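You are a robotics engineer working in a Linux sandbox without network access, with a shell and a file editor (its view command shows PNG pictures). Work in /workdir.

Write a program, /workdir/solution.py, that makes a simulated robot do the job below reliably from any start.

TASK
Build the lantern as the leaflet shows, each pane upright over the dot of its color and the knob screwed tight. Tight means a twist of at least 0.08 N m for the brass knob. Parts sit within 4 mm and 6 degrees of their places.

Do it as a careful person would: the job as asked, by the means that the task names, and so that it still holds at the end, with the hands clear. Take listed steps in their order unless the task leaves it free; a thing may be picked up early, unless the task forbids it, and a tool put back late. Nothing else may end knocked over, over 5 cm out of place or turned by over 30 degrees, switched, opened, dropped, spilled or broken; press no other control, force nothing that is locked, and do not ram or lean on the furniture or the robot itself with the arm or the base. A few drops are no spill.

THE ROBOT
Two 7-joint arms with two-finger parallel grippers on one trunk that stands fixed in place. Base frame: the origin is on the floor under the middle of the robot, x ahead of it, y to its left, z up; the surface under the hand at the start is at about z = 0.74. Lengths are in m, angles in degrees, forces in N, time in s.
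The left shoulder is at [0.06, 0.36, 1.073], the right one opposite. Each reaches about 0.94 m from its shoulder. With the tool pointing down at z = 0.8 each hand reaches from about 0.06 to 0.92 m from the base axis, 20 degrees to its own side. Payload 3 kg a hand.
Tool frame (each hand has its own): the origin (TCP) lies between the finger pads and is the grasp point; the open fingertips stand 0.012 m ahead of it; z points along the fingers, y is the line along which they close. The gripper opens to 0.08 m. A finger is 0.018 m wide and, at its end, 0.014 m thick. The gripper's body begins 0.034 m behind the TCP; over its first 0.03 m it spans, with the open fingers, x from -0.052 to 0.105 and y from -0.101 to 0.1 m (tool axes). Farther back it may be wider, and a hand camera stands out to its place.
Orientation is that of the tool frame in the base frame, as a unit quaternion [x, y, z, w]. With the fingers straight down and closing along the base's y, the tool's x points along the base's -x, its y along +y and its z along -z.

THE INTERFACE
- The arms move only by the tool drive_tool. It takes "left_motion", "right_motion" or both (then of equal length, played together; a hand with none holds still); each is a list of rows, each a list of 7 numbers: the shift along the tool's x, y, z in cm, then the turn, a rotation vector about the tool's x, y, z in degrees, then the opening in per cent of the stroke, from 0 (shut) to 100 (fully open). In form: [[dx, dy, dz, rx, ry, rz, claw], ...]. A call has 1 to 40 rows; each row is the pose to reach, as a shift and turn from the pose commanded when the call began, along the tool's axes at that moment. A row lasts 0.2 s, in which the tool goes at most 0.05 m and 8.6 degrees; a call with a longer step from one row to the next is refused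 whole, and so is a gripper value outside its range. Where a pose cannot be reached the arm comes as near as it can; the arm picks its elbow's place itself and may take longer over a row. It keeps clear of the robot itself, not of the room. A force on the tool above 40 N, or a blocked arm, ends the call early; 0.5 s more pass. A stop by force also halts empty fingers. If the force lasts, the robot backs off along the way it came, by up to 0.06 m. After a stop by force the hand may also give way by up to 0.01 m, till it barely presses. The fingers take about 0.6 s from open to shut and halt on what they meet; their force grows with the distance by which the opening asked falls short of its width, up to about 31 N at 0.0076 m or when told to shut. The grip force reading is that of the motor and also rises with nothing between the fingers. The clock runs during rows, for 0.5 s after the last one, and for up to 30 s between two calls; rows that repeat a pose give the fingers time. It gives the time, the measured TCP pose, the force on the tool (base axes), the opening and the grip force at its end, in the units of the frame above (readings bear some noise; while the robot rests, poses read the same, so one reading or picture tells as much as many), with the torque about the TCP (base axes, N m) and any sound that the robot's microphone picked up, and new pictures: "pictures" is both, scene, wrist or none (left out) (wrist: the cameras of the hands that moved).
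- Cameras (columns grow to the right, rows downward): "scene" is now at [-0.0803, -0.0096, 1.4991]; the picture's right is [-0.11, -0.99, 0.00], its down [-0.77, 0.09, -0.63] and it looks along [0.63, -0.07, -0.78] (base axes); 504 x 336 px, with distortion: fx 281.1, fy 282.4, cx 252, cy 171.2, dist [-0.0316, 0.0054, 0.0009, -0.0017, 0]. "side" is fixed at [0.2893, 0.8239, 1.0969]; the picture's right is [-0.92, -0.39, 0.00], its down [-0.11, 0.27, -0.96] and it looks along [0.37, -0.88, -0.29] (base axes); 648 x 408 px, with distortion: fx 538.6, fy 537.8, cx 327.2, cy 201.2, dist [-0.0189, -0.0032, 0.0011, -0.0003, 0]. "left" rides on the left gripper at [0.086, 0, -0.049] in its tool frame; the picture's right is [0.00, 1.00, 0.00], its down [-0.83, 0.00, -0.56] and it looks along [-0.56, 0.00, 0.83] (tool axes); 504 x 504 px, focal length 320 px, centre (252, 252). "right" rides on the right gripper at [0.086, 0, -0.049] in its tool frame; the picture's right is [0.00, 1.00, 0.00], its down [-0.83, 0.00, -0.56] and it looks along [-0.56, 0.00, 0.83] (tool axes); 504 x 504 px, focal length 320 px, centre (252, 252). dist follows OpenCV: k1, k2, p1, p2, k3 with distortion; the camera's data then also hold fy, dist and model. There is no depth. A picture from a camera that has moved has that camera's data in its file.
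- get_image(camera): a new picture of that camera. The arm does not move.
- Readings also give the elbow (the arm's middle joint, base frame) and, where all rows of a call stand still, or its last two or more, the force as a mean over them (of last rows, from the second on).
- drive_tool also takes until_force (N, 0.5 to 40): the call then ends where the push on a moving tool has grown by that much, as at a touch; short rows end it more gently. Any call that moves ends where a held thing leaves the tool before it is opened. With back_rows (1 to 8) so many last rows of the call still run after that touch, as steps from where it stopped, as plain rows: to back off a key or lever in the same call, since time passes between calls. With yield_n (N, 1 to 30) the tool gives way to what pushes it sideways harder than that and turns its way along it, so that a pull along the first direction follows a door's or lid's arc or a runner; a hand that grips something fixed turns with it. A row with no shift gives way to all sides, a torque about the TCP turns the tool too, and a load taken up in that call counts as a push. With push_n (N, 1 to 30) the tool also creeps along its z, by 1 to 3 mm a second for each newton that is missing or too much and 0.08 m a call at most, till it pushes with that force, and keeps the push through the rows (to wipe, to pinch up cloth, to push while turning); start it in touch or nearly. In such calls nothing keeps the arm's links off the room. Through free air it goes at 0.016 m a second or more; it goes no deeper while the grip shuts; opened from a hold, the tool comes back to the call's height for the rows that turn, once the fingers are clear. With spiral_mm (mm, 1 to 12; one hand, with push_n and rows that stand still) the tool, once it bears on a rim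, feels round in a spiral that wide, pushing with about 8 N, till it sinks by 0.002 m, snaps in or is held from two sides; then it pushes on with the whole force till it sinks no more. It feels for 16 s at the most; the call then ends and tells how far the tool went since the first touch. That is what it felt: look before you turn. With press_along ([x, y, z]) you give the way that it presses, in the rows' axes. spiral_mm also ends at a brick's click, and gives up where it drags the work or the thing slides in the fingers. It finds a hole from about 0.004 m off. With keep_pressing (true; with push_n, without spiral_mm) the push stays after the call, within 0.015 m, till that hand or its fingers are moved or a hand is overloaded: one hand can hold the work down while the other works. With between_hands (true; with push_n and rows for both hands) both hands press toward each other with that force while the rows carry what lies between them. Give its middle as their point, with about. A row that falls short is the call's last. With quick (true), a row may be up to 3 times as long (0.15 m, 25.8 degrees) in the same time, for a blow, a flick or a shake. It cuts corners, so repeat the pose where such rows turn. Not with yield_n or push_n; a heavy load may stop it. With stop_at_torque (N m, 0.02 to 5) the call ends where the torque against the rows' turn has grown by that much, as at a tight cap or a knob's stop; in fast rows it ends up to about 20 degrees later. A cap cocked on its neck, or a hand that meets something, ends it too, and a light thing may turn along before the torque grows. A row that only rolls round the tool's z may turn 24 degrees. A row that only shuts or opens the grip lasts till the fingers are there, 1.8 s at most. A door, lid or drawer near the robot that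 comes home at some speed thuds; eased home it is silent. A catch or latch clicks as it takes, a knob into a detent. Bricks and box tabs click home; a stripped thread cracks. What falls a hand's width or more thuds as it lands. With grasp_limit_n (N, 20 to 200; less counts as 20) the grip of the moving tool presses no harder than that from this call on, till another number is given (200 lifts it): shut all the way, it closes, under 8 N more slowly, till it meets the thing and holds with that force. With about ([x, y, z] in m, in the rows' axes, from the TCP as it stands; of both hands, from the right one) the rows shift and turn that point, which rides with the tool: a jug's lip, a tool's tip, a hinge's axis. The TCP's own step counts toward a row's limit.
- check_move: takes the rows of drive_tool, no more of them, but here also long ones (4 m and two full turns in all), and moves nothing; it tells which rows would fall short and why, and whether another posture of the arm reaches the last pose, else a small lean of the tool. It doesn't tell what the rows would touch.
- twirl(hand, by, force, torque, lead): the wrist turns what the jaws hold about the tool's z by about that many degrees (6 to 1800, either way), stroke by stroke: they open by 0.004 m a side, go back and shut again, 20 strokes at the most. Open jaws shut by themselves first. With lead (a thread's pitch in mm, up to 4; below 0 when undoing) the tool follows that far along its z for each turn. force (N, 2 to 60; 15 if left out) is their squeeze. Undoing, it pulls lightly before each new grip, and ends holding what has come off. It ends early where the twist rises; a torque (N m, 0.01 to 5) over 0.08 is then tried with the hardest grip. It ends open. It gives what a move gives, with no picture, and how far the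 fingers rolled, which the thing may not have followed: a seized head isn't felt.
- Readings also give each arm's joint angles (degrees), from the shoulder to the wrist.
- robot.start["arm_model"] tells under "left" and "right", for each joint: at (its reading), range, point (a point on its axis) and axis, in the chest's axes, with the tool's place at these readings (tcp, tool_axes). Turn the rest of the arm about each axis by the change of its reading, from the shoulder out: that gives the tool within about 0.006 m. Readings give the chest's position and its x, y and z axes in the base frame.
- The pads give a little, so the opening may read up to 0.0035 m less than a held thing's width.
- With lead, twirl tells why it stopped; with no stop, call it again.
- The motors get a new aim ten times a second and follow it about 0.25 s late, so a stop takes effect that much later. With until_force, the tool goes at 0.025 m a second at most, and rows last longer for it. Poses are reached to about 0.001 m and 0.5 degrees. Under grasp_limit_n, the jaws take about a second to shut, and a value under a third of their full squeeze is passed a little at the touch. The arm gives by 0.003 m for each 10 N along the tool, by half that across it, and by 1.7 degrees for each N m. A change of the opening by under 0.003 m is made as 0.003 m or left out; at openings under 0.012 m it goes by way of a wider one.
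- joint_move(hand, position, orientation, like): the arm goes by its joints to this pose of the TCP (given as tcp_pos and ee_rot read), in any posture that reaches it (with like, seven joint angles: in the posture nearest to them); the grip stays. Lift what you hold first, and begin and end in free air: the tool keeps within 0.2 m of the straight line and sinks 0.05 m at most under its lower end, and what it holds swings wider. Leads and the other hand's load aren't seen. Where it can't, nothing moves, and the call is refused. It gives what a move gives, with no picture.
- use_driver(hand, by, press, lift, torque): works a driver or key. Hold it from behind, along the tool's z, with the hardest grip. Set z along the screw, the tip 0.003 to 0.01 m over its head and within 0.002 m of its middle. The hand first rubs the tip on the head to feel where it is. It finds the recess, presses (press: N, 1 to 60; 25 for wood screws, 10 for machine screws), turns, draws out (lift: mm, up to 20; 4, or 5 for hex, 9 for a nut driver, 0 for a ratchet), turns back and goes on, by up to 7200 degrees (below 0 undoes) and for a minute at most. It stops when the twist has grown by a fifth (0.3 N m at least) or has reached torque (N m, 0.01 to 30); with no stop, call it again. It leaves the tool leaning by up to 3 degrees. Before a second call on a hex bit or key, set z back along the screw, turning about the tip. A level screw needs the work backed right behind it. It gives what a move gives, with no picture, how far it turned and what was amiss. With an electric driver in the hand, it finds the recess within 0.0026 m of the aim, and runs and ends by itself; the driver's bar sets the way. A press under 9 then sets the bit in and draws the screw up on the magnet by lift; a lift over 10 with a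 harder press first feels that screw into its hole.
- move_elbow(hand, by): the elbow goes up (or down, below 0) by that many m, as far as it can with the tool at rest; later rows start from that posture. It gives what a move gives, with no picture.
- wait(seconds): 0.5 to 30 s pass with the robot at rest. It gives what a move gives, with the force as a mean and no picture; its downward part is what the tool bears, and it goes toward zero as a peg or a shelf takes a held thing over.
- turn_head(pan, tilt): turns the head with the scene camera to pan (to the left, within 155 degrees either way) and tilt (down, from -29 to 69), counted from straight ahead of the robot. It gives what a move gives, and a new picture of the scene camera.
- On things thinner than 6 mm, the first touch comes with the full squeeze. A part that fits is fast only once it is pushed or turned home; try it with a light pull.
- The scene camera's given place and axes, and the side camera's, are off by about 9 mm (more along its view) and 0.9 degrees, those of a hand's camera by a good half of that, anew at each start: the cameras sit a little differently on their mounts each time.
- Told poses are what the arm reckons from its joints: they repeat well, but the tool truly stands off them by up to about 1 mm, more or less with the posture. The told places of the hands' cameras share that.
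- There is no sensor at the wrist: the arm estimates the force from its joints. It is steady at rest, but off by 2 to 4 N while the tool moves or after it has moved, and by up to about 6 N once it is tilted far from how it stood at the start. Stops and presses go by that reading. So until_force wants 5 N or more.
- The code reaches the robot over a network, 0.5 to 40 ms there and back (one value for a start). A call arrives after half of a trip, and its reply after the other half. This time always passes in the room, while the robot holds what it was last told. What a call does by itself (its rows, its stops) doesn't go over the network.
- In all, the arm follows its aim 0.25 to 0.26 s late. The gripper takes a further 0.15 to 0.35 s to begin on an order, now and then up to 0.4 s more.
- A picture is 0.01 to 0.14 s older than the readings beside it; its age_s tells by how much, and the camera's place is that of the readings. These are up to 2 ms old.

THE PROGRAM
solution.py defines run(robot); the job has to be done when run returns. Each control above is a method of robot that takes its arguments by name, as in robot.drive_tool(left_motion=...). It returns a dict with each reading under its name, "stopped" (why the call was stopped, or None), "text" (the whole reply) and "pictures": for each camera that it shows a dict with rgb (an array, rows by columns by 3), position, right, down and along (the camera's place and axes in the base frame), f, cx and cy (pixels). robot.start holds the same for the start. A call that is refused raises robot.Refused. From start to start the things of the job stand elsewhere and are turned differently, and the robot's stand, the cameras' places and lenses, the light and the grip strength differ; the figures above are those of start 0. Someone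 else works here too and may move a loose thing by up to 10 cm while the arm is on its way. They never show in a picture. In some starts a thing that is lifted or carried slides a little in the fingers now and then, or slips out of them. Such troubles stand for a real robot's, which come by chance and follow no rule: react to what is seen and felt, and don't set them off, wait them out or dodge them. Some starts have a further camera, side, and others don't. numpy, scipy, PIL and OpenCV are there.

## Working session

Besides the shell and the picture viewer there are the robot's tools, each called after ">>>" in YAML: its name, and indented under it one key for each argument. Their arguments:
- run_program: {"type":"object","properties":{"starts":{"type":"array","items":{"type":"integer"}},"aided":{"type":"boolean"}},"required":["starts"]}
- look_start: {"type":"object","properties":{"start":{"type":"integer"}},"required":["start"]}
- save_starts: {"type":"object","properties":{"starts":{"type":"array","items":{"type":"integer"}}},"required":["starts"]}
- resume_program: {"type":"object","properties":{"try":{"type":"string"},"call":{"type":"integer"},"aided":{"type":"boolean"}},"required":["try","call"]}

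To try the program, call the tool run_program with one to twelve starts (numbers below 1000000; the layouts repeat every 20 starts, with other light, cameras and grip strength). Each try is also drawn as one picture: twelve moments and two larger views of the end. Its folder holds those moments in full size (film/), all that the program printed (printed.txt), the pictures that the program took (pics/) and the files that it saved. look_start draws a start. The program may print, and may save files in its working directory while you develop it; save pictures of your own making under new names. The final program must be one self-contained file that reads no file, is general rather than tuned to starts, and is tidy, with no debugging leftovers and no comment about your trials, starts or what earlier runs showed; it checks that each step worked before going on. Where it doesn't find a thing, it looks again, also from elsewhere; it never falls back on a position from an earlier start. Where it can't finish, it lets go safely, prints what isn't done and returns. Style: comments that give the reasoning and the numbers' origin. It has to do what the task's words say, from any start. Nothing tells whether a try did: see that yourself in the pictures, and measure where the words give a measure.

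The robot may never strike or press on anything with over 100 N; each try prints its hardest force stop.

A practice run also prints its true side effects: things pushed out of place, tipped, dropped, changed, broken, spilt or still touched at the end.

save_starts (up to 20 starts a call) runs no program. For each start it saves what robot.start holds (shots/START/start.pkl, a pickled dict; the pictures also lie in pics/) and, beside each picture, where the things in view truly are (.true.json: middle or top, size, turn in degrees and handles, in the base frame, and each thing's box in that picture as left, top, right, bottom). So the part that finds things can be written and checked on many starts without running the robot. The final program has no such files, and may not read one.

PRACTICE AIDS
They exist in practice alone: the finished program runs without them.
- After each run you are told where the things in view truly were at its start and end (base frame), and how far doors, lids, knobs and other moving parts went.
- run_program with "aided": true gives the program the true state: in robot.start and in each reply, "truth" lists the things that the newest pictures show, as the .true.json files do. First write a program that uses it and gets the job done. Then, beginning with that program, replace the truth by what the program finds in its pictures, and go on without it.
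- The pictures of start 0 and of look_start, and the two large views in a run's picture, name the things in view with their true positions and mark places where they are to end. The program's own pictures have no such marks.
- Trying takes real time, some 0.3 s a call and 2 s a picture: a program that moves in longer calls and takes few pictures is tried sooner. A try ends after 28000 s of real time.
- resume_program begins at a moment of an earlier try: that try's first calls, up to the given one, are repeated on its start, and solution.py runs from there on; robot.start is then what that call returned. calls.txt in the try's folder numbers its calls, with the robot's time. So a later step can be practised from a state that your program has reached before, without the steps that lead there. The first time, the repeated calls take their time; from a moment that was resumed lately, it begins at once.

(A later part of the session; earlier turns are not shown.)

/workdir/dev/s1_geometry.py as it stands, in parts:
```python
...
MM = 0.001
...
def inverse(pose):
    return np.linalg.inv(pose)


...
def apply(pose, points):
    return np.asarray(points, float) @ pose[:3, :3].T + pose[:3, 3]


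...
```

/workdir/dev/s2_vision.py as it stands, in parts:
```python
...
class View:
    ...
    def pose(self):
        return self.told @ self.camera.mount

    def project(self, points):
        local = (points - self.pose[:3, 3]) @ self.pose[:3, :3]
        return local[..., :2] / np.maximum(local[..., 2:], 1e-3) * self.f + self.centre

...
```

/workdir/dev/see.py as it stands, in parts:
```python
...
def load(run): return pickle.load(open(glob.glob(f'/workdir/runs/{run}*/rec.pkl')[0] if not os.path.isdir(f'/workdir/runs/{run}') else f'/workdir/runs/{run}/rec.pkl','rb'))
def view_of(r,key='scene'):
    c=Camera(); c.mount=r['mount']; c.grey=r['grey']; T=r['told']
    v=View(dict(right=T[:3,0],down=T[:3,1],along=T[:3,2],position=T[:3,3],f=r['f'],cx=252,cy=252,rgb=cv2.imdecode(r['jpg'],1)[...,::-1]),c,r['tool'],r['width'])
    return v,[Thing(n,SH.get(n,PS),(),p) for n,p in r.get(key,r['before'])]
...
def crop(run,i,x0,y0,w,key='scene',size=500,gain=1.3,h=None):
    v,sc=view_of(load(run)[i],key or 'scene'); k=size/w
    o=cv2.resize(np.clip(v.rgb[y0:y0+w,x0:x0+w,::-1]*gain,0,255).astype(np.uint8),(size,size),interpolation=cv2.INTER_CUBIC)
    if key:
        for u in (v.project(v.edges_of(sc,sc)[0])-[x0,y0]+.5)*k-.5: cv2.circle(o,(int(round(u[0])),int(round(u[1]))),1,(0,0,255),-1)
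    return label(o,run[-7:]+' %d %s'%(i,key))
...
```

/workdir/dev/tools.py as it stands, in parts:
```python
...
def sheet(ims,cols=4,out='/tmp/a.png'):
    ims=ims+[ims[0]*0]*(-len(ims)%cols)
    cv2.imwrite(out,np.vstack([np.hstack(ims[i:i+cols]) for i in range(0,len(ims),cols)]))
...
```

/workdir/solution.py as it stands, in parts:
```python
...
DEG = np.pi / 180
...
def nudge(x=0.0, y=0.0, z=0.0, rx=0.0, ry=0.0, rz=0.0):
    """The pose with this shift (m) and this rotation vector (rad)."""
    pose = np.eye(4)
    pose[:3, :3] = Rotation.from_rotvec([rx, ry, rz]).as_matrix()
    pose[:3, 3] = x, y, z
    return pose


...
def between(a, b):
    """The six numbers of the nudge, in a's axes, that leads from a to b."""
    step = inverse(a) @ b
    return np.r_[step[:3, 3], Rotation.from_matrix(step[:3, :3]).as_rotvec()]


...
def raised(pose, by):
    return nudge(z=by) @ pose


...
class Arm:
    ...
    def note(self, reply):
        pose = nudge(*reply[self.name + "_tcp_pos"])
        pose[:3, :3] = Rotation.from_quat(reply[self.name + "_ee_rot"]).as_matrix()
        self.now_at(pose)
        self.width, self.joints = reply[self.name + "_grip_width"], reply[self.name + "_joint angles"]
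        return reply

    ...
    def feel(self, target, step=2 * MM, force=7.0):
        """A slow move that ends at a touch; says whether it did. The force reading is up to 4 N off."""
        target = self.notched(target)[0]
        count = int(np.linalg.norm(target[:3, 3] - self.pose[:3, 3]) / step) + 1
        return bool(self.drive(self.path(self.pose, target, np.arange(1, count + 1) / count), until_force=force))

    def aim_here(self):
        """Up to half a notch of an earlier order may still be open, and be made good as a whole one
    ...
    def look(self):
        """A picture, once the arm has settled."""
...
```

>>> run_program:
  starts: [1,2,3,4,5,6,7,8]

```text
start 1: the program ran to its end; ended at 549 s after 464 calls; force stops 0; side effects: lantern heart is still touched; picture: runs/018_start1/film.png
truly, at the start (base frame, m): lantern base middle [0.633, 0.012, 0.752], turned -179.0 degrees; brass cup middle [0.467, 0.077, 0.75], turned 97.0 degrees; battery tea light middle [0.456, -0.269, 0.763], turned -160.0 degrees; grooved post middle [0.686, 0.297, 0.807], turned -81.0 degrees; grooved post middle [0.694, 0.248, 0.807], turned -171.0 degrees; grooved post middle [0.702, 0.198, 0.807], turned -81.0 degrees; grooved post middle [0.709, 0.149, 0.807], turned -171.0 degrees; red heart pane middle [0.572, -0.154, 0.794], turned -106.0 degrees; yellow star pane middle [0.495, -0.132, 0.794], turned -106.0 degrees; green fir pane middle [0.611, -0.165, 0.794], turned -106.0 degrees; blue flower pane middle [0.534, -0.143, 0.794], turned -106.0 degrees; top frame middle [0.544, 0.387, 0.749], turned -64.0 degrees; copper roof middle [0.563, -0.415, 0.771], turned 148.0 degrees; brass knob middle [0.74, -0.222, 0.755], turned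 60.0 degrees; post block middle [0.698, 0.223, 0.75], turned -81.0 degrees; pane block middle [0.553, -0.148, 0.749], turned -106.0 degrees
truly, at the end (base frame, m): lantern base middle [0.634, 0.013, 0.752], turned -179.0 degrees; brass cup middle [0.635, 0.013, 0.768], turned 81.0 degrees; battery tea light middle [0.635, 0.013, 0.785], turned -144.0 degrees; grooved post middle [0.589, -0.034, 0.809], turned 1.0 degrees; grooved post middle [0.68, 0.059, 0.809], turned -179.0 degrees; grooved post middle [0.588, 0.058, 0.809], turned -89.0 degrees; grooved post middle [0.681, -0.033, 0.809], turned 90.0 degrees; red heart pane middle [0.636, 0.06, 0.94], turned 1.0 degrees; yellow star pane middle [0.495, -0.132, 0.794], turned -106.0 degrees; green fir pane middle [0.635, -0.033, 0.813], turned -179.0 degrees; blue flower pane middle [0.534, -0.143, 0.794], turned -106.0 degrees; top frame middle [0.544, 0.387, 0.749], turned -64.0 degrees; copper roof middle [0.563, -0.415, 0.771], turned 148.0 degrees; brass knob middle [0.74, -0.222, 0.755], turned 60.0 degrees; post block middle [0.7, 0.223, 0.75], turned -81.0 degrees; leaflet middle [0.875, 0.144, 0.873], turned -87.0 degrees
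Not finished: the red pane does not go in
#16 LOWER cup short 6.3; #19 LOWER cup short 6.2; #22 LOWER cup short 5.3; #23 DROP cup 50.0s after grip at [0.633 0.014 0.799] w 0.0364; #24 slide cup 0.33 [0.0 0.1] 0.1; #25 slide cup 0.42 [0.2 7.0] -5.9; #26 slide cup 0.51 [-3.0 8.2] 0.2; #27 slide cup 0.57 [-1.7 8.1] -2.8; #28 slide cup 0.57 [0.8 9.3] -5.3; #29 slide cup 0.57 [-1.0 9.8] -4.9; #29 LOWER cup short -7.6; #43 LOWER post short 17.8; #81 LOWER red pane short 107.6; #87 LOWER red pane short 107.7; #91 LOWER red pane short 107.8; #94 LOWER red pane short 108.6; #97 LOWER red pane short 108.8

start 2: the program ran to its end; ended at 169 s after 145 calls; force stops 0; side effects: lantern cup is still touched; picture: runs/018_start2/film.png
truly, at the start (base frame, m): lantern base middle [0.457, -0.008, 0.752], turned 41.0 degrees; brass cup middle [0.292, 0.056, 0.75], turned -4.0 degrees; battery tea light middle [0.3, -0.025, 0.763], turned -176.0 degrees; grooved post middle [0.518, 0.341, 0.807], turned -91.0 degrees; grooved post middle [0.517, 0.291, 0.807], turned 179.0 degrees; grooved post middle [0.516, 0.241, 0.807], turned -91.0 degrees; grooved post middle [0.515, 0.191, 0.807], turned 179.0 degrees; red heart pane middle [0.508, -0.314, 0.794], turned -119.0 degrees; yellow star pane middle [0.438, -0.275, 0.794], turned -119.0 degrees; green fir pane middle [0.543, -0.333, 0.794], turned -119.0 degrees; blue flower pane middle [0.473, -0.295, 0.794], turned -119.0 degrees; top frame middle [0.354, 0.339, 0.749], turned -136.0 degrees; copper roof middle [0.415, -0.541, 0.771], turned 47.0 degrees; brass knob middle [0.303, -0.168, 0.755], turned -156.0 degrees; pane block middle [0.491, -0.304, 0.749], turned -119.0 degrees; post block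 middle [0.517, 0.266, 0.75], turned -91.0 degrees
truly, at the end (base frame, m): lantern base middle [0.457, -0.008, 0.752], turned 41.0 degrees; brass cup middle [0.458, -0.008, 0.789], turned 7.0 degrees; battery tea light middle [0.3, -0.025, 0.763], turned -176.0 degrees; grooved post middle [0.518, 0.341, 0.807], turned -91.0 degrees; grooved post middle [0.517, 0.291, 0.807], turned 179.0 degrees; grooved post middle [0.516, 0.241, 0.807], turned -91.0 degrees; grooved post middle [0.515, 0.191, 0.807], turned 179.0 degrees; red heart pane middle [0.508, -0.314, 0.794], turned -119.0 degrees; yellow star pane middle [0.438, -0.275, 0.794], turned -119.0 degrees; green fir pane middle [0.543, -0.333, 0.794], turned -119.0 degrees; blue flower pane middle [0.473, -0.295, 0.794], turned -119.0 degrees; top frame middle [0.354, 0.339, 0.749], turned -136.0 degrees; copper roof middle [0.415, -0.541, 0.771], turned 47.0 degrees; brass knob middle [0.303, -0.168, 0.755], turned -156.0 degrees; post block middle [0.517, 0.266, 0.75], turned -91.0 degrees; pane block middle [0.491, -0.304, 0.749], turned -119.0 degrees
Not finished: the cup does not go in
#17 LOWER cup short 5.1; #20 LOWER cup short 5.3; #23 LOWER cup short 5.3; #26 LOWER cup short 6.2; #30 LOWER cup short 5.4

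start 3: the program ran to its end; ended at 376 s after 301 calls; force stops 0; side effects: none; picture: runs/018_start3/film.png
truly, at the start (base frame, m): lantern base middle [0.563, 0.065, 0.752], turned -27.0 degrees; brass cup middle [0.432, 0.263, 0.75], turned -53.0 degrees; battery tea light middle [0.419, 0.114, 0.763], turned -11.0 degrees; grooved post middle [0.623, 0.426, 0.807], turned -63.0 degrees; grooved post middle [0.646, 0.381, 0.807], turned -153.0 degrees; grooved post middle [0.669, 0.337, 0.807], turned -63.0 degrees; grooved post middle [0.692, 0.292, 0.807], turned -153.0 degrees; red heart pane middle [0.647, -0.117, 0.794], turned -101.0 degrees; yellow star pane middle [0.569, -0.103, 0.794], turned -101.0 degrees; green fir pane middle [0.687, -0.125, 0.794], turned -101.0 degrees; blue flower pane middle [0.608, -0.11, 0.794], turned -101.0 degrees; top frame middle [0.469, 0.448, 0.749], turned -15.0 degrees; copper roof middle [0.651, -0.338, 0.771], turned 60.0 degrees; brass knob middle [0.478, -0.377, 0.755], turned -165.0 degrees; pane block middle [0.628, -0.114, 0.749], turned -101.0 degrees; post block middle [0.658, 0.359, 0.75], turned -63.0 degrees
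truly, at the end (base frame, m): lantern base middle [0.562, 0.062, 0.752], turned -28.0 degrees; brass cup middle [0.563, 0.061, 0.768], turned -73.0 degrees; battery tea light middle [0.563, 0.06, 0.785], turned -6.0 degrees; grooved post middle [0.5, 0.042, 0.809], turned -28.0 degrees; grooved post middle [0.582, 0.0, 0.809], turned 62.0 degrees; grooved post middle [0.543, 0.124, 0.809], turned -118.0 degrees; grooved post middle [0.624, 0.081, 0.809], turned 152.0 degrees; red heart pane middle [0.647, -0.117, 0.794], turned -101.0 degrees; yellow star pane middle [0.514, -0.095, 0.759], turned -101.0 degrees; green fir pane middle [0.687, -0.125, 0.794], turned -101.0 degrees; blue flower pane middle [0.608, -0.11, 0.794], turned -101.0 degrees; top frame middle [0.469, 0.448, 0.749], turned -15.0 degrees; copper roof middle [0.651, -0.338, 0.771], turned 60.0 degrees; brass knob middle [0.478, -0.377, 0.755], turned -165.0 degrees; pane block middle [0.628, -0.114, 0.749], turned -101.0 degrees; leaflet middle [0.913, 0.101, 0.873], turned -75.0 degrees
Not finished: the right arm was stopped on its way
#14 slide cup 0.97 [2.0 0.5] 0.0; #16 LOWER cup short 4.4; #17 slide cup 0.97 [0.2 -0.2] -3.4; #19 LOWER cup short 4.1; #20 slide cup 0.94 [0.5 -0.3] -5.8; #22 LOWER cup short 2.6; #26 slide tea light 0.93 [2.6 3.5] -1.1; #35 slide post 0.88 [2.8 0.1] 0.7; #47 slide post 0.94 [1.8 0.5] 0.6; #55 slide post 0.94 [2.0 0.3] -0.0; #60 DROP yellow pane 1.5s after grip at [0.569 -0.103 0.954] w 0.0

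start 4: the program ran to its end; ended at 179 s after 142 calls; force stops 0; side effects: lantern cup is still touched; picture: runs/018_start4/film.png
truly, at the start (base frame, m): lantern base middle [0.51, -0.012, 0.752], turned 136.0 degrees; brass cup middle [0.296, -0.043, 0.75], turned -25.0 degrees; battery tea light middle [0.3, 0.026, 0.763], turned 100.0 degrees; grooved post middle [0.561, 0.326, 0.807], turned -88.0 degrees; grooved post middle [0.563, 0.276, 0.807], turned -178.0 degrees; grooved post middle [0.565, 0.226, 0.807], turned -88.0 degrees; grooved post middle [0.567, 0.176, 0.807], turned -178.0 degrees; red heart pane middle [0.597, -0.25, 0.794], turned -91.0 degrees; yellow star pane middle [0.517, -0.248, 0.794], turned -91.0 degrees; green fir pane middle [0.637, -0.251, 0.794], turned -91.0 degrees; blue flower pane middle [0.557, -0.249, 0.794], turned -91.0 degrees; top frame middle [0.405, 0.36, 0.749], turned -105.0 degrees; copper roof middle [0.384, -0.272, 0.771], turned 44.0 degrees; brass knob middle [0.358, 0.078, 0.755], turned 179.0 degrees; pane block middle [0.577, -0.25, 0.749], turned -91.0 degrees; post block middle [0.564, 0.251, 0.75], turned -88.0 degrees
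truly, at the end (base frame, m): lantern base middle [0.51, -0.012, 0.752], turned 136.0 degrees; brass cup middle [0.511, -0.012, 0.793], turned -55.0 degrees; battery tea light middle [0.3, 0.026, 0.763], turned 100.0 degrees; grooved post middle [0.561, 0.326, 0.807], turned -88.0 degrees; grooved post middle [0.563, 0.276, 0.807], turned -178.0 degrees; grooved post middle [0.565, 0.226, 0.807], turned -88.0 degrees; grooved post middle [0.567, 0.176, 0.807], turned -178.0 degrees; red heart pane middle [0.597, -0.25, 0.794], turned -91.0 degrees; yellow star pane middle [0.517, -0.248, 0.794], turned -91.0 degrees; green fir pane middle [0.637, -0.251, 0.794], turned -91.0 degrees; blue flower pane middle [0.557, -0.249, 0.794], turned -91.0 degrees; top frame middle [0.405, 0.36, 0.749], turned -105.0 degrees; copper roof middle [0.384, -0.272, 0.771], turned 44.0 degrees; brass knob middle [0.358, 0.078, 0.755], turned 179.0 degrees; pane block middle [0.577, -0.25, 0.749], turned -91.0 degrees; post block middle [0.564, 0.251, 0.75], turned -88.0 degrees
Not finished: the cup does not go in
#16 LOWER cup short 5.7; #19 LOWER cup short 5.2; #22 LOWER cup short 4.9; #25 LOWER cup short 5.1; #28 LOWER cup short 4.9

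start 5: the program ran to its end; ended at 381 s after 305 calls; force stops 0; side effects: lantern post is still touched; picture: runs/018_start5/film.png
truly, at the start (base frame, m): lantern base middle [0.655, -0.131, 0.752], turned -72.0 degrees; brass cup middle [0.641, 0.059, 0.75], turned 152.0 degrees; battery tea light middle [0.46, -0.028, 0.763], turned 149.0 degrees; grooved post middle [0.709, 0.335, 0.807], turned -93.0 degrees; grooved post middle [0.707, 0.285, 0.807], turned 177.0 degrees; grooved post middle [0.704, 0.236, 0.807], turned -93.0 degrees; grooved post middle [0.701, 0.186, 0.807], turned 177.0 degrees; red heart pane middle [0.678, -0.319, 0.794], turned -63.0 degrees; yellow star pane middle [0.607, -0.355, 0.794], turned -63.0 degrees; green fir pane middle [0.714, -0.301, 0.794], turned -63.0 degrees; blue flower pane middle [0.643, -0.337, 0.794], turned -63.0 degrees; top frame middle [0.44, 0.286, 0.749], turned -102.0 degrees; copper roof middle [0.457, -0.289, 0.771], turned -57.0 degrees; brass knob middle [0.478, -0.454, 0.755], turned 173.0 degrees; post block middle [0.705, 0.261, 0.75], turned -93.0 degrees; pane block middle [0.66, -0.328, 0.749], turned -63.0 degrees
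truly, at the end (base frame, m): lantern base middle [0.655, -0.133, 0.752], turned -72.0 degrees; brass cup middle [0.655, -0.133, 0.768], turned 170.0 degrees; battery tea light middle [0.655, -0.133, 0.785], turned 122.0 degrees; grooved post middle [0.626, -0.192, 0.84], turned 18.0 degrees; grooved post middle [0.706, 0.285, 0.807], turned 177.0 degrees; grooved post middle [0.704, 0.236, 0.807], turned -93.0 degrees; grooved post middle [0.713, -0.162, 0.809], turned 108.0 degrees; red heart pane middle [0.678, -0.319, 0.794], turned -63.0 degrees; yellow star pane middle [0.607, -0.355, 0.794], turned -63.0 degrees; green fir pane middle [0.714, -0.301, 0.794], turned -63.0 degrees; blue flower pane middle [0.643, -0.337, 0.794], turned -63.0 degrees; top frame middle [0.44, 0.286, 0.749], turned -102.0 degrees; copper roof middle [0.457, -0.289, 0.771], turned -57.0 degrees; brass knob middle [0.478, -0.454, 0.755], turned 173.0 degrees; pane block middle [0.66, -0.328, 0.749], turned -63.0 degrees; leaflet middle [0.896, 0.091, 0.873], turned -102.0 degrees
Not finished: the post does not go in
#14 slide cup 0.61 [-6.0 2.6] -1.9; #17 slide cup 0.96 [4.1 -3.0] 1.4; #18 LOWER cup short 5.4; #21 LOWER cup short 4.9; #24 LOWER cup short 5.2; #48 LOWER post short 16.3; #51 LOWER post short 18.1; #54 LOWER post short 16.4; #58 LOWER post short 18.3; #61 LOWER post short 16.2

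start 6: the program ran to its end; ended at 337 s after 271 calls; force stops 0; side effects: lantern post is still touched; picture: runs/018_start6/film.png
truly, at the start (base frame, m): lantern base middle [0.545, 0.019, 0.752], turned -68.0 degrees; brass cup middle [0.401, 0.098, 0.75], turned -25.0 degrees; battery tea light middle [0.398, -0.05, 0.763], turned 51.0 degrees; grooved post middle [0.614, 0.365, 0.807], turned -92.0 degrees; grooved post middle [0.612, 0.315, 0.807], turned 178.0 degrees; grooved post middle [0.61, 0.265, 0.807], turned -92.0 degrees; grooved post middle [0.608, 0.215, 0.807], turned 178.0 degrees; red heart pane middle [0.624, -0.284, 0.794], turned -101.0 degrees; yellow star pane middle [0.545, -0.268, 0.794], turned -101.0 degrees; green fir pane middle [0.663, -0.291, 0.794], turned -101.0 degrees; blue flower pane middle [0.585, -0.276, 0.794], turned -101.0 degrees; top frame middle [0.458, 0.244, 0.749], turned 49.0 degrees; copper roof middle [0.407, -0.239, 0.771], turned -97.0 degrees; brass knob middle [0.59, -0.142, 0.755], turned -135.0 degrees; post block middle [0.611, 0.29, 0.75], turned -92.0 degrees; pane block middle [0.604, -0.28, 0.749], turned -101.0 degrees
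truly, at the end (base frame, m): lantern base middle [0.544, 0.018, 0.752], turned -68.0 degrees; brass cup middle [0.544, 0.019, 0.768], turned -48.0 degrees; battery tea light middle [0.545, 0.019, 0.785], turned 42.0 degrees; grooved post middle [0.519, -0.041, 0.809], turned 23.0 degrees; grooved post middle [0.602, -0.009, 0.841], turned 113.0 degrees; grooved post middle [0.61, 0.265, 0.807], turned -92.0 degrees; grooved post middle [0.608, 0.215, 0.807], turned 178.0 degrees; red heart pane middle [0.624, -0.284, 0.794], turned -101.0 degrees; yellow star pane middle [0.545, -0.268, 0.794], turned -101.0 degrees; green fir pane middle [0.663, -0.291, 0.794], turned -101.0 degrees; blue flower pane middle [0.585, -0.276, 0.794], turned -101.0 degrees; top frame middle [0.458, 0.244, 0.749], turned 49.0 degrees; copper roof middle [0.407, -0.239, 0.771], turned -97.0 degrees; brass knob middle [0.59, -0.142, 0.755], turned -135.0 degrees; leaflet middle [0.844, -0.073, 0.873], turned -96.0 degrees; pane block middle [0.604, -0.28, 0.749], turned -101.0 degrees
Not finished: the post does not go in
#38 slide post 0.87 [2.2 0.0] 0.5; #41 LOWER post short 17.6; #46 LOWER post short 17.8; #49 LOWER post short 18.1; #53 LOWER post short 17.6; #56 LOWER post short 17.7

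start 7: the program ran to its end; ended at 481 s after 385 calls; force stops 0; side effects: lantern fir is still touched; picture: runs/018_start7/film.png
truly, at the start (base frame, m): lantern base middle [0.667, -0.109, 0.752], turned -5.0 degrees; brass cup middle [0.462, -0.082, 0.75], turned -144.0 degrees; battery tea light middle [0.434, -0.19, 0.763], turned -9.0 degrees; grooved post middle [0.764, 0.196, 0.807], turned -115.0 degrees; grooved post middle [0.744, 0.151, 0.807], turned 155.0 degrees; grooved post middle [0.723, 0.106, 0.807], turned -115.0 degrees; grooved post middle [0.702, 0.06, 0.807], turned 155.0 degrees; red heart pane middle [0.712, -0.38, 0.794], turned -87.0 degrees; yellow star pane middle [0.632, -0.383, 0.794], turned -87.0 degrees; green fir pane middle [0.752, -0.378, 0.794], turned -87.0 degrees; blue flower pane middle [0.672, -0.382, 0.794], turned -87.0 degrees; top frame middle [0.478, 0.212, 0.749], turned -93.0 degrees; copper roof middle [0.477, -0.534, 0.771], turned -35.0 degrees; brass knob middle [0.428, -0.367, 0.755], turned 11.0 degrees; post block middle [0.733, 0.128, 0.75], turned -115.0 degrees; pane block middle [0.692, -0.381, 0.749], turned -87.0 degrees
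truly, at the end (base frame, m): lantern base middle [0.667, -0.11, 0.752], turned -5.0 degrees; brass cup middle [0.667, -0.11, 0.768], turned 166.0 degrees; battery tea light middle [0.667, -0.111, 0.785], turned -14.0 degrees; grooved post middle [0.625, -0.06, 0.809], turned -95.0 degrees; grooved post middle [0.618, -0.152, 0.809], turned -5.0 degrees; grooved post middle [0.717, -0.068, 0.809], turned 175.0 degrees; grooved post middle [0.709, -0.16, 0.809], turned 85.0 degrees; red heart pane middle [0.712, -0.38, 0.794], turned -87.0 degrees; yellow star pane middle [0.632, -0.383, 0.794], turned -87.0 degrees; green fir pane middle [0.671, -0.066, 0.94], turned -5.0 degrees; blue flower pane middle [0.672, -0.382, 0.794], turned -87.0 degrees; top frame middle [0.478, 0.212, 0.749], turned -93.0 degrees; copper roof middle [0.477, -0.534, 0.771], turned -35.0 degrees; brass knob middle [0.428, -0.367, 0.755], turned 11.0 degrees; leaflet middle [0.928, -0.073, 0.873], turned -91.0 degrees; post block middle [0.733, 0.128, 0.75], turned -115.0 degrees
Not finished: the green pane does not go in
#17 LOWER cup short 4.9; #63 LOWER green pane short 107.6; #67 LOWER green pane short 107.6; #72 LOWER green pane short 107.5; #75 LOWER green pane short 107.8; #78 LOWER green pane short 108.0

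start 8: the program ran to its end; ended at 422 s after 353 calls; force stops 0; side effects: lantern star is still touched; picture: runs/018_start8/film.png
truly, at the start (base frame, m): lantern base middle [0.541, 0.1, 0.752], turned -30.0 degrees; brass cup middle [0.382, 0.178, 0.75], turned 78.0 degrees; battery tea light middle [0.348, 0.071, 0.763], turned 5.0 degrees; grooved post middle [0.616, 0.407, 0.807], turned -84.0 degrees; grooved post middle [0.621, 0.358, 0.807], turned -174.0 degrees; grooved post middle [0.626, 0.308, 0.807], turned -84.0 degrees; grooved post middle [0.631, 0.258, 0.807], turned -174.0 degrees; red heart pane middle [0.601, -0.225, 0.794], turned -88.0 degrees; yellow star pane middle [0.521, -0.227, 0.794], turned -88.0 degrees; green fir pane middle [0.641, -0.223, 0.794], turned -88.0 degrees; blue flower pane middle [0.561, -0.226, 0.794], turned -88.0 degrees; top frame middle [0.405, 0.325, 0.749], turned -45.0 degrees; copper roof middle [0.406, -0.334, 0.771], turned 21.0 degrees; brass knob middle [0.653, -0.089, 0.755], turned -96.0 degrees; pane block middle [0.581, -0.225, 0.749], turned -88.0 degrees; post block middle [0.624, 0.333, 0.75], turned -84.0 degrees
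truly, at the end (base frame, m): lantern base middle [0.541, 0.102, 0.752], turned -29.0 degrees; brass cup middle [0.541, 0.102, 0.768], turned 80.0 degrees; battery tea light middle [0.541, 0.102, 0.785], turned 20.0 degrees; grooved post middle [0.604, 0.119, 0.809], turned 151.0 degrees; grooved post middle [0.559, 0.039, 0.809], turned 61.0 degrees; grooved post middle [0.478, 0.084, 0.809], turned -29.0 degrees; grooved post middle [0.523, 0.164, 0.809], turned -119.0 degrees; red heart pane middle [0.601, -0.225, 0.794], turned -88.0 degrees; yellow star pane middle [0.581, 0.082, 0.941], turned -119.0 degrees; green fir pane middle [0.641, -0.223, 0.794], turned -88.0 degrees; blue flower pane middle [0.561, -0.226, 0.794], turned -88.0 degrees; top frame middle [0.405, 0.325, 0.749], turned -45.0 degrees; copper roof middle [0.406, -0.334, 0.771], turned 21.0 degrees; brass knob middle [0.653, -0.089, 0.755], turned -96.0 degrees; leaflet middle [0.814, -0.06, 0.873], turned -91.0 degrees; post block middle [0.624, 0.333, 0.75], turned -84.0 degrees
Not finished: the yellow pane does not go in
#57 LOWER yellow pane short 107.1; #61 LOWER yellow pane short 107.0; #64 LOWER yellow pane short 107.5; #68 LOWER yellow pane short 107.4; #72 LOWER yellow pane short 107.2
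```

```bash
cd /workdir; f(){ grep -v "    fit\|track" runs/018_start$1/log.txt | sed -n "$2" | cut -c1-170; }; echo 2; f 2 '/TAKE cup/,+32p'; echo 6; grep -v "    fit\|track" runs/018_start6/log.txt | tail -42 | head -26 | cut -c1-170; echo 8; grep -v "    fit\|track" runs/018_start8/log.txt | tail -48 | head -26 | cut -c1-170; grep calib runs/018_start*/log.txt
```

```text
2
  74.8 #11 TAKE cup left roll -7 pitch -0 [0.292 0.055 0.740]
  92.2 #13   left feel  err [-0.1 -0.2 0.1][0.00 0.00 0.00] F [2.7, 1.9, 2.7] w 0.0619 
  93.7 #13   fingers 0 0.0464 40.4
  93.7 #13  took True [-0.3 0.2 0.3][0.16 -0.02 0.11]
 100.2 #14    hold 0.93 [-0.2 -0.5 0.2][-0.06 -0.07 -0.00] w 0.0464
 100.2 #14    part off goal [0.4 -1.7 40.8][-0.23 -0.11 -0.05]
 102.6 #15    hold 0.93 [0.1 -0.0 -0.0][-0.05 -0.00 -0.00] w 0.0464
 102.6 #15    part off goal [-0.1 0.3 21.0][-0.25 -0.14 -0.07]
 104.8 #16    hold 0.97 [0.3 0.0 -0.2][-0.00 -0.06 -0.00] w 0.0464
 104.8 #16    part off goal [0.1 0.8 9.3][-0.30 -0.13 -0.07]
 107.0 #17    hold 0.96 [0.0 -0.0 -0.0][-0.01 0.01 0.00] w 0.0464
 107.0 #17    part off goal [-0.2 -0.1 9.1][-0.29 -0.13 -0.05]
 110.3 #17   left feel  err [0.6 -0.2 -4.1][-0.17 -0.16 -0.08] F [-0.4, 4.8, 9.0] w 0.0464 cup z 23.1
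 110.3 #17 EVENT LOWER cup short 5.1
 111.2 #17   left MOVE  err [-0.1 1.0 4.0][0.25 0.23 -0.00] F [1.0, 1.4, -1.4] w 0.0464 cup z 39.1
 116.3 #18    hold 0.88 [-0.3 -0.0 0.3][0.02 -0.41 0.00] w 0.0464
 116.3 #18    part off goal [0.9 -0.5 40.6][-0.38 0.55 -0.13]
 118.5 #19    hold 0.92 [0.1 0.0 -0.0][0.00 -0.02 0.00] w 0.0464
 118.5 #19    part off goal [0.6 -0.4 20.3][-0.09 -0.08 -0.10]
 120.8 #20    hold 0.97 [0.2 -0.0 -0.2][0.01 -0.07 0.00] w 0.0464
 120.8 #20    part off goal [-0.4 0.2 9.7][-0.13 -0.04 -0.09]
 124.2 #20   left feel  err [0.2 -0.0 -3.9][-0.17 -0.16 -0.00] F [-0.9, 5.7, 9.3] w 0.0464 cup z 23.3
 124.2 #20 EVENT LOWER cup short 5.3
 125.1 #20   left MOVE  err [-0.2 0.4 3.8][0.25 0.23 0.00] F [1.9, 1.4, -0.1] w 0.0464 cup z 39.5
 130.2 #21    hold 0.90 [-0.3 -0.0 0.3][-0.01 -0.05 0.00] w 0.0464
 130.2 #21    part off goal [0.9 -0.0 41.2][-0.20 -0.02 -0.11]
 132.4 #22    hold 0.93 [0.0 0.0 -0.0][0.00 -0.02 -0.00] w 0.0464
 132.4 #22    part off goal [-0.1 -0.0 21.2][-0.21 -0.03 -0.10]
 134.7 #23    hold 0.97 [0.3 0.0 -0.2][0.00 -0.04 0.00] w 0.0464
 134.7 #23    part off goal [-0.1 0.2 9.6][-0.25 -0.00 -0.09]
 138.2 #23   left feel stopped in row 10 (left hand): touch err [0.4 -0.2 -4.8][-0.00 -0.00 0.00] F [0.1, 2.0, 0.8] w 0.0464 cup z 23.3
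 138.2 #23 EVENT LOWER cup short 5.3
 144.0 #24    hold 0.90 [-0.3 -0.0 0.2][-0.01 0.13 -0.00] w 0.0464
6
 270.6 #41   left feel stopped in row 10 (left hand): touch err [0.5 0.5 -5.6][0.02 -0.11 -0.11] F [0.7, 0.2, -0.2] w 0.018 post z 24.1
 270.6 #41 EVENT LOWER post short 17.6
 276.6 #42    hold 0.89 [0.3 0.0 -0.3][0.06 -0.39 -0.62] w 0.018
 276.6 #42    part off goal [-1.7 2.6 53.6][0.36 -0.08 1.06]
 279.1 #43    hold 0.82 [-0.0 -0.1 0.1][0.05 0.23 0.91] w 0.018
 279.1 #43    part off goal [0.8 -0.9 32.0][-0.35 0.01 -0.73]
 281.5 #44    hold 0.86 [-0.1 -0.0 0.0][-0.01 -0.06 0.10] w 0.018
 281.5 #44    part off goal [-0.7 -0.1 21.2][0.16 -0.13 -0.91]
 284.0 #45    hold 0.87 [-0.5 0.2 0.4][-0.06 0.23 -1.44] w 0.018
 284.0 #45    part off goal [0.0 -0.3 19.6][-0.06 -0.06 1.64]
 286.5 #46    hold 0.83 [0.1 -0.1 -0.1][0.02 -0.01 0.91] w 0.018
 286.5 #46    part off goal [0.2 -0.4 20.5][-0.04 -0.07 -0.26]
 290.0 #46   left feel  err [-0.1 0.9 -5.5][-0.02 0.11 -0.00] F [-1.1, 1.9, 9.7] w 0.018 post z 24.3
 290.0 #46 EVENT LOWER post short 17.8
 291.0 #46   left MOVE  err [0.1 -0.9 5.6][0.02 -0.11 0.00] F [1.8, -1.1, -1.0] w 0.018 post z 38.7
 296.3 #47    hold 0.88 [0.3 0.0 -0.3][0.07 -0.35 0.07] w 0.018
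 296.3 #47    part off goal [-0.5 2.0 52.9][0.28 -0.16 0.15]
 298.7 #48    hold 0.82 [0.1 -0.0 0.1][-0.02 0.22 0.12] w 0.018
 298.7 #48    part off goal [-0.5 -0.3 32.8][-0.36 0.04 0.14]
 301.0 #49    hold 0.81 [-0.1 -0.0 0.0][-0.02 -0.05 0.16] w 0.018
 301.0 #49    part off goal [-0.2 -0.0 21.0][0.15 -0.11 -0.14]
 304.8 #49   left feel stopped in row 10 (left hand): touch err [-0.3 0.3 -6.1][-0.00 0.00 0.00] F [0.9, -0.1, 0.0] w 0.018 post z 24.6
 304.8 #49 EVENT LOWER post short 18.1
 310.9 #50    hold 0.87 [0.2 0.0 -0.2][0.04 -0.24 -0.33] w 0.018
 310.9 #50    part off goal [-1.8 2.5 53.5][0.40 -0.15 0.26]
 313.3 #51    hold 0.83 [-0.1 -0.1 0.1][-0.01 0.25 0.38] w 0.018
8
 352.2 #54    part off goal [1.0 0.6 142.5][-0.35 -0.04 0.02]
 354.5 #55    hold 0.98 [0.4 -0.0 -0.5][0.04 -0.17 -0.02] w 0.003
 354.5 #55    part off goal [0.9 -0.4 123.0][-0.31 0.11 0.01]
 356.8 #56    hold 0.95 [-0.4 0.0 0.5][0.01 0.14 0.01] w 0.003
 356.8 #56    part off goal [-1.3 0.4 110.8][0.08 0.19 -0.47]
 359.2 #57    hold 0.96 [-0.0 -0.0 0.0][0.02 -0.00 0.00] w 0.003
 359.2 #57    part off goal [0.1 0.1 110.7][0.10 0.22 0.02]
 362.7 #57   right feel  err [-0.3 -0.5 -4.7][0.03 -0.51 0.00] F [0.0, -2.5, 7.0] w 0.003 yellow pane z 131.2
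 362.7 #57 EVENT LOWER yellow pane short 107.1
 363.6 #57   right MOVE  err [0.7 -0.0 4.6][-0.03 0.51 -0.00] F [0.5, -2.3, 0.1] w 0.003 yellow pane z 146.6
 367.3 #58    hold 0.96 [-0.0 -0.0 0.0][-0.05 -0.09 0.02] w 0.003
 367.3 #58    part off goal [-1.5 0.3 142.0][0.09 0.30 0.02]
 369.6 #59    hold 0.98 [0.3 0.0 -0.4][0.00 -0.15 -0.03] w 0.003
 369.6 #59    part off goal [-0.0 0.3 123.5][-0.34 0.22 0.03]
 372.0 #60    hold 0.96 [-0.4 0.0 0.4][0.04 0.19 0.02] w 0.003
 372.0 #60    part off goal [-0.6 -0.2 109.7][0.36 -0.17 0.05]
 374.4 #61    hold 0.96 [-0.0 0.0 0.0][-0.00 -0.01 -0.00] w 0.003
 374.4 #61    part off goal [-0.5 0.2 110.5][-0.34 0.01 0.05]
 377.8 #61   right feel stopped in row 8 (right hand): touch err [-0.5 0.1 -4.8][0.00 0.00 -0.00] F [1.1, -0.4, 1.6] w 0.003 yellow pane z 131.1
 377.8 #61 EVENT LOWER yellow pane short 107.0
 382.5 #62    hold 0.95 [0.0 -0.0 0.0][-0.03 -0.04 0.01] w 0.003
 382.5 #62    part off goal [0.3 0.1 142.4][-0.07 -0.39 0.07]
 384.8 #63    hold 0.96 [0.0 0.0 -0.0][0.01 -0.02 -0.01] w 0.003
 384.8 #63    part off goal [0.6 -0.3 122.7][0.08 0.34 0.06]
 387.1 #64    hold 0.96 [-0.1 -0.0 0.1][0.02 0.02 0.01] w 0.003
 387.1 #64    part off goal [0.3 -0.2 110.3][-0.31 0.05 0.05]
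runs/018_start1/log.txt:  42.9 #6 calibrate 0.3 [2.3 -1.4 1.9][0.63 -0.36 0.10]
runs/018_start1/log.txt:  74.8 #11 calibrate 0.1 [-0.7 0.1 -0.1][-0.01 0.42 0.18]
runs/018_start2/log.txt:  42.8 #6 calibrate 0.5 [-3.0 -0.9 11.4][0.24 0.54 0.15]
runs/018_start2/log.txt:  74.8 #11 calibrate 0.3 [1.9 -3.4 -17.1][0.33 0.05 -0.32]
runs/018_start3/log.txt:  43.4 #6 calibrate 0.1 [-2.8 -7.9 -1.2][0.06 0.08 0.33]
runs/018_start3/log.txt:  75.5 #11 calibrate 0.3 [1.6 -4.0 0.2][0.11 0.46 -0.25]
runs/018_start4/log.txt:  44.2 #6 calibrate 0.2 [-0.3 3.6 -6.7][0.27 -0.41 -0.26]
runs/018_start4/log.txt:  76.8 #11 calibrate 0.3 [-2.0 4.1 -0.1][0.49 -0.04 0.11]
runs/018_start5/log.txt:  43.7 #6 calibrate 0.5 [3.1 0.7 -8.8][0.41 0.17 -0.13]
runs/018_start5/log.txt:  76.0 #11 calibrate 0.7 [1.3 -0.0 4.1][0.46 -0.00 -0.44]
runs/018_start6/log.txt:  44.1 #6 calibrate 0.5 [1.3 -0.0 -7.9][-0.22 -0.14 0.32]
runs/018_start6/log.txt:  77.0 #11 calibrate 0.5 [-0.4 -1.7 -15.0][-0.39 -0.13 0.31]
runs/018_start7/log.txt:  44.3 #6 calibrate 0.3 [-1.2 4.7 6.6][0.52 0.27 -0.08]
runs/018_start7/log.txt:  76.7 #11 calibrate 0.4 [0.9 0.6 0.1][0.14 -0.13 0.10]
runs/018_start8/log.txt:  42.5 #6 calibrate 0.4 [-0.4 -1.6 -2.1][-0.08 0.29 0.04]
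runs/018_start8/log.txt:  75.2 #11 calibrate 0.2 [1.3 0.1 2.8][0.10 0.08 0.28]
```

```bash
cd /workdir; cat > /tmp/m.py <<'E'
__name__='x'; exec(open('/workdir/dev/see.py').read())
def held(run,i,p,w,key=None,size=500,gain=1.5):
    r=load(run)[i]; v,sc=view_of(r); th=min([t for t in sc if t.name==r['held']],key=lambda t:np.linalg.norm(apply(t.pose,t.shape.corners).mean(0)-v.fingers.at))
    s=np.sign(apply(inverse(th.pose),v.pose[:3,3])[0]); p=np.array(p)*[s,1,1]
    u=v.project(apply(th.pose,p*MM)); x0,y0=np.clip(u-w/2,0,504-w).astype(int)
    return crop(run,i,x0,y0,w,key,size,gain)
if 'NOMAIN' not in globals():
  ims=[held('018_start8',57,(41,0,0),70),held('018_start8',57,(41,0,0),70,'scene'),crop('018_start8',57,0,0,504,'scene'),
  held('018_start6',49,(0,0,0),70),held('018_start6',49,(0,0,0),70,'scene'),crop('018_start6',49,0,0,504,'scene')]
  sheet(ims,3)
E
python /tmp/m.py; sed -n '/^def held/,/return crop/p' /tmp/m.py >> dev/see.py
```

```text
(no output)
```

View /tmp/a.png

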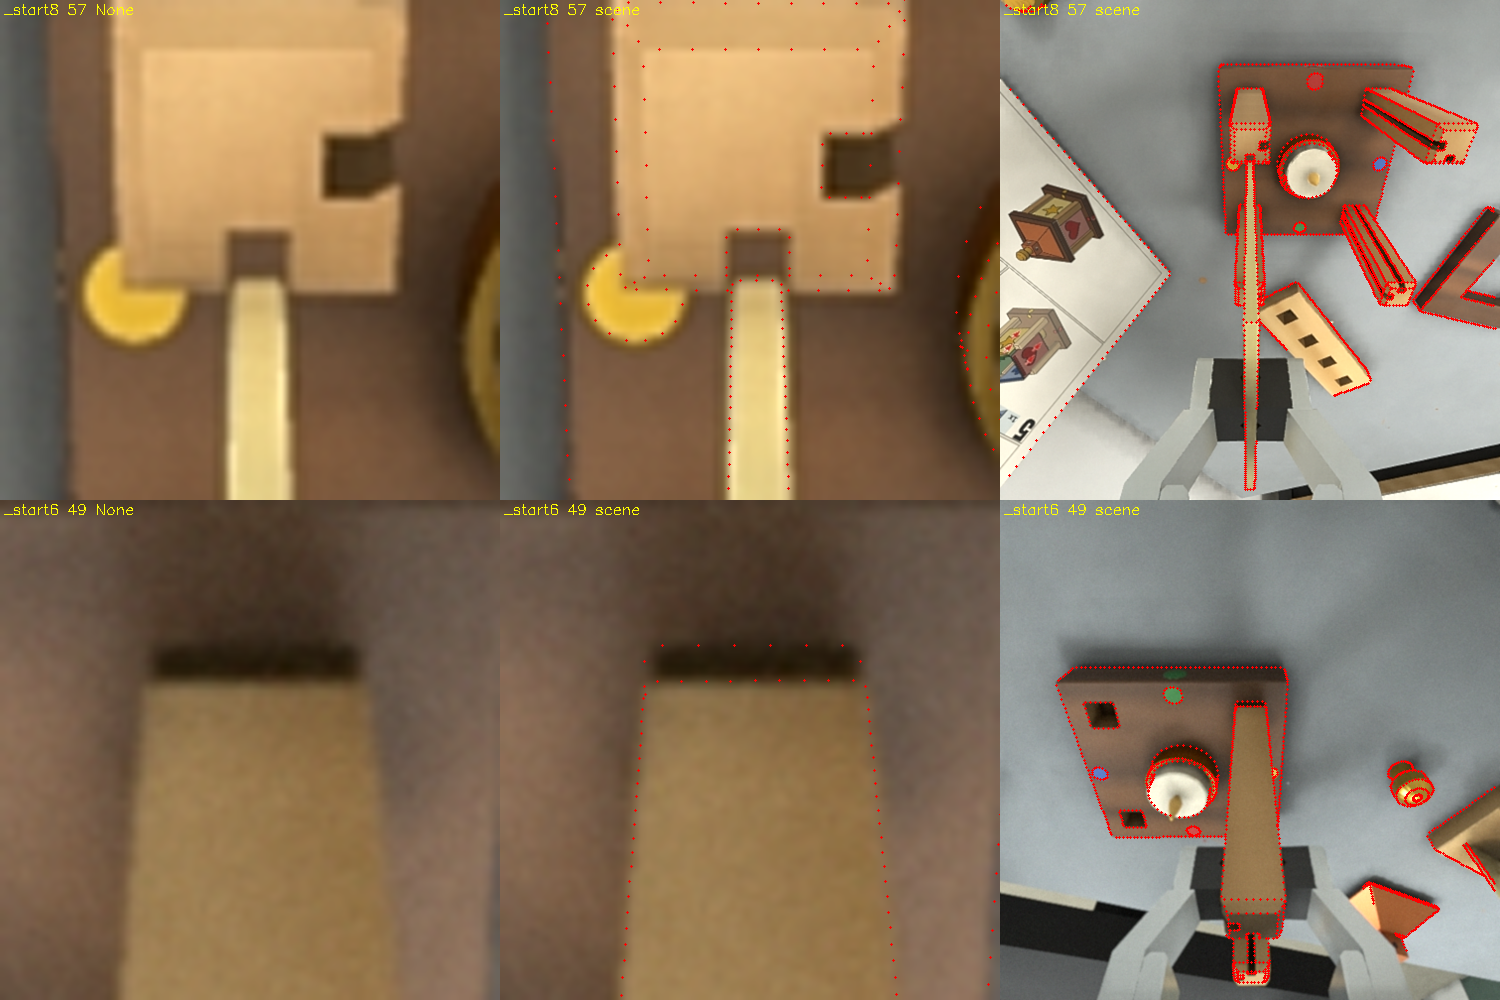

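```bash
cd /workdir; grep -n " 359\.\| 360\.\| 362\." runs/018_start8/calls.txt; cat dev/s[123]_*.py > solution.py; cat >> solution.py <<'E'
def run(robot):
    arm=Arm(robot,'right'); arm.claw=0.0; C0=arm.pose; R0=C0[:3,:3]
    def show(tag):
        d=between(C0,arm.pose); return '%s(%.1f %.1f %.1f|%.2f %.2f %.2f)'%(tag,*d[:3]*1000,*d[3:]/DEG)
    l=[]
    arm.look(); l.append(show('look'))
    for i in range(3):
        arm.aim_here(); l.append(show('aim')); arm.look(); l.append(show('look'))
    for i in range(6):
        arm.feel(raised(arm.pose,-1*MM),1*MM); l.append(show('dn')+str(robot.wait(seconds=.5)['right_contact_force'])); arm.look()
    print(*l,sep='\n')
E
```

```text
284:284 359.2 s wait
285:285 359.2 s get_image
286:286 360.4 s joint_move
287:287 362.7 s drive_tool
```

>>> resume_program:
  try: "018_start8"
  call: 285

```text
start 8: the program ran to its end; ended at 383 s after 35 calls; force stops 0; side effects: lantern star is still touched; picture: runs/019_start8/film.png
truly, at the start (base frame, m): lantern base middle [0.541, 0.1, 0.752], turned -30.0 degrees; brass cup middle [0.382, 0.178, 0.75], turned 78.0 degrees; battery tea light middle [0.348, 0.071, 0.763], turned 5.0 degrees; grooved post middle [0.616, 0.407, 0.807], turned -84.0 degrees; grooved post middle [0.621, 0.358, 0.807], turned -174.0 degrees; grooved post middle [0.626, 0.308, 0.807], turned -84.0 degrees; grooved post middle [0.631, 0.258, 0.807], turned -174.0 degrees; red heart pane middle [0.601, -0.225, 0.794], turned -88.0 degrees; yellow star pane middle [0.521, -0.227, 0.794], turned -88.0 degrees; green fir pane middle [0.641, -0.223, 0.794], turned -88.0 degrees; blue flower pane middle [0.561, -0.226, 0.794], turned -88.0 degrees; top frame middle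 [0.405, 0.325, 0.749], turned -45.0 degrees; copper roof middle [0.406, -0.334, 0.771], turned 21.0 degrees; brass knob middle [0.653, -0.089, 0.755], turned -96.0 degrees; pane block middle [0.581, -0.225, 0.749], turned -88.0 degrees; post block middle [0.624, 0.333, 0.75], turned -84.0 degrees
truly, at the end (base frame, m): lantern base middle [0.541, 0.102, 0.752], turned -29.0 degrees; brass cup middle [0.541, 0.102, 0.768], turned 80.0 degrees; battery tea light middle [0.541, 0.102, 0.785], turned 20.0 degrees; grooved post middle [0.604, 0.119, 0.809], turned 150.0 degrees; grooved post middle [0.559, 0.039, 0.809], turned 61.0 degrees; grooved post middle [0.478, 0.084, 0.809], turned -29.0 degrees; grooved post middle [0.523, 0.164, 0.809], turned -119.0 degrees; red heart pane middle [0.601, -0.225, 0.794], turned -88.0 degrees; yellow star pane middle [0.581, 0.079, 0.919], turned -119.0 degrees; green fir pane middle [0.641, -0.223, 0.794], turned -88.0 degrees; blue flower pane middle [0.561, -0.226, 0.794], turned -88.0 degrees; top frame middle [0.405, 0.325, 0.749], turned -45.0 degrees; copper roof middle [0.406, -0.334, 0.771], turned 21.0 degrees; brass knob middle [0.653, -0.089, 0.755], turned -96.0 degrees; leaflet middle [0.814, -0.06, 0.873], turned -91.0 degrees; post block middle [0.624, 0.333, 0.75], turned -84.0 degrees
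look(-0.0 -0.0 -0.1|0.00 -0.00 -0.00)
aim(-0.0 -0.0 -0.1|0.00 -0.00 -0.00)
look(-0.0 0.0 -0.1|-0.00 -0.00 -0.00)
aim(-0.1 0.0 -0.1|0.00 -0.00 -0.00)
look(-0.0 0.0 -0.1|-0.00 -0.00 -0.00)
aim(-0.1 0.0 -0.1|0.00 -0.00 -0.00)
look(-0.0 0.0 -0.1|-0.00 -0.00 -0.00)
dn(-0.3 -0.1 1.0|0.00 -0.00 -0.00)[1.1, -0.9, 1.3]
dn(-0.1 0.1 2.3|0.00 -0.00 -0.00)[0.7, -0.4, 1.8]
dn(0.1 -0.2 3.3|0.00 -0.00 -0.00)[-0.3, -0.5, 2.2]
dn(-0.1 0.1 4.4|0.00 -0.00 -0.00)[-0.4, 0.4, 3.3]
dn(-0.1 -0.0 5.6|0.00 -0.00 -0.00)[-0.9, 0.1, 2.5]
dn(-0.1 0.1 5.4|0.00 -0.00 -0.00)[-1.0, 0.1, 2.5]
```

```bash
cd /workdir; grep -n " 301\.[01]" runs/018_start6/calls.txt; cat dev/s[123]_*.py > solution.py; cat >> solution.py <<'E'
def run(robot):
    np.set_printoptions(suppress=True,precision=1,linewidth=200)
    arm=Arm(robot,'left'); arm.claw=0.0; C=C0=arm.pose; out=[]; arm.aim_here()
    def go(T,n=1):
        nonlocal C
        r=robot.drive_tool(left_motion=[[*(between(C,T)*np.repeat([100,1/DEG],3)).tolist(),0]]*n); C=T; arm.note(r); return r
    for i,j in ((0,0),(1,0),(-1,0),(0,1),(0,-1),(1,1),(-1,-1),(1,-1),(-1,1),(2,0),(-2,0),(0,2),(0,-2)):
        go(nudge(i*MM,j*MM,0)@C0,2); go(nudge(i*MM,j*MM,-1*MM)@C0); r=go(nudge(i*MM,j*MM,-2*MM)@C0,3); F0=np.array(r['left_contact_force']); l=''
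        robot.get_image(camera='left'); p=between(C0,arm.pose)
        for z in range(3,11):
            r=go(nudge(i*MM,j*MM,-z*MM)@C0); F=np.array(r['left_contact_force'])-F0
            l+=' %.1f/%.0f'%((C0-arm.pose)[2,3]*1000,F[2])
            if F[2]>9 and z>3: break
        out.append('%d %d %s %s F %s'%(i,j,p[:2]*1000,l,F))
        go(nudge(i*MM,j*MM,1*MM)@C0,2)
    print('\n'.join(out))
E
```

```text
236:236 301.0 s wait
237:237 301.1 s get_image
```

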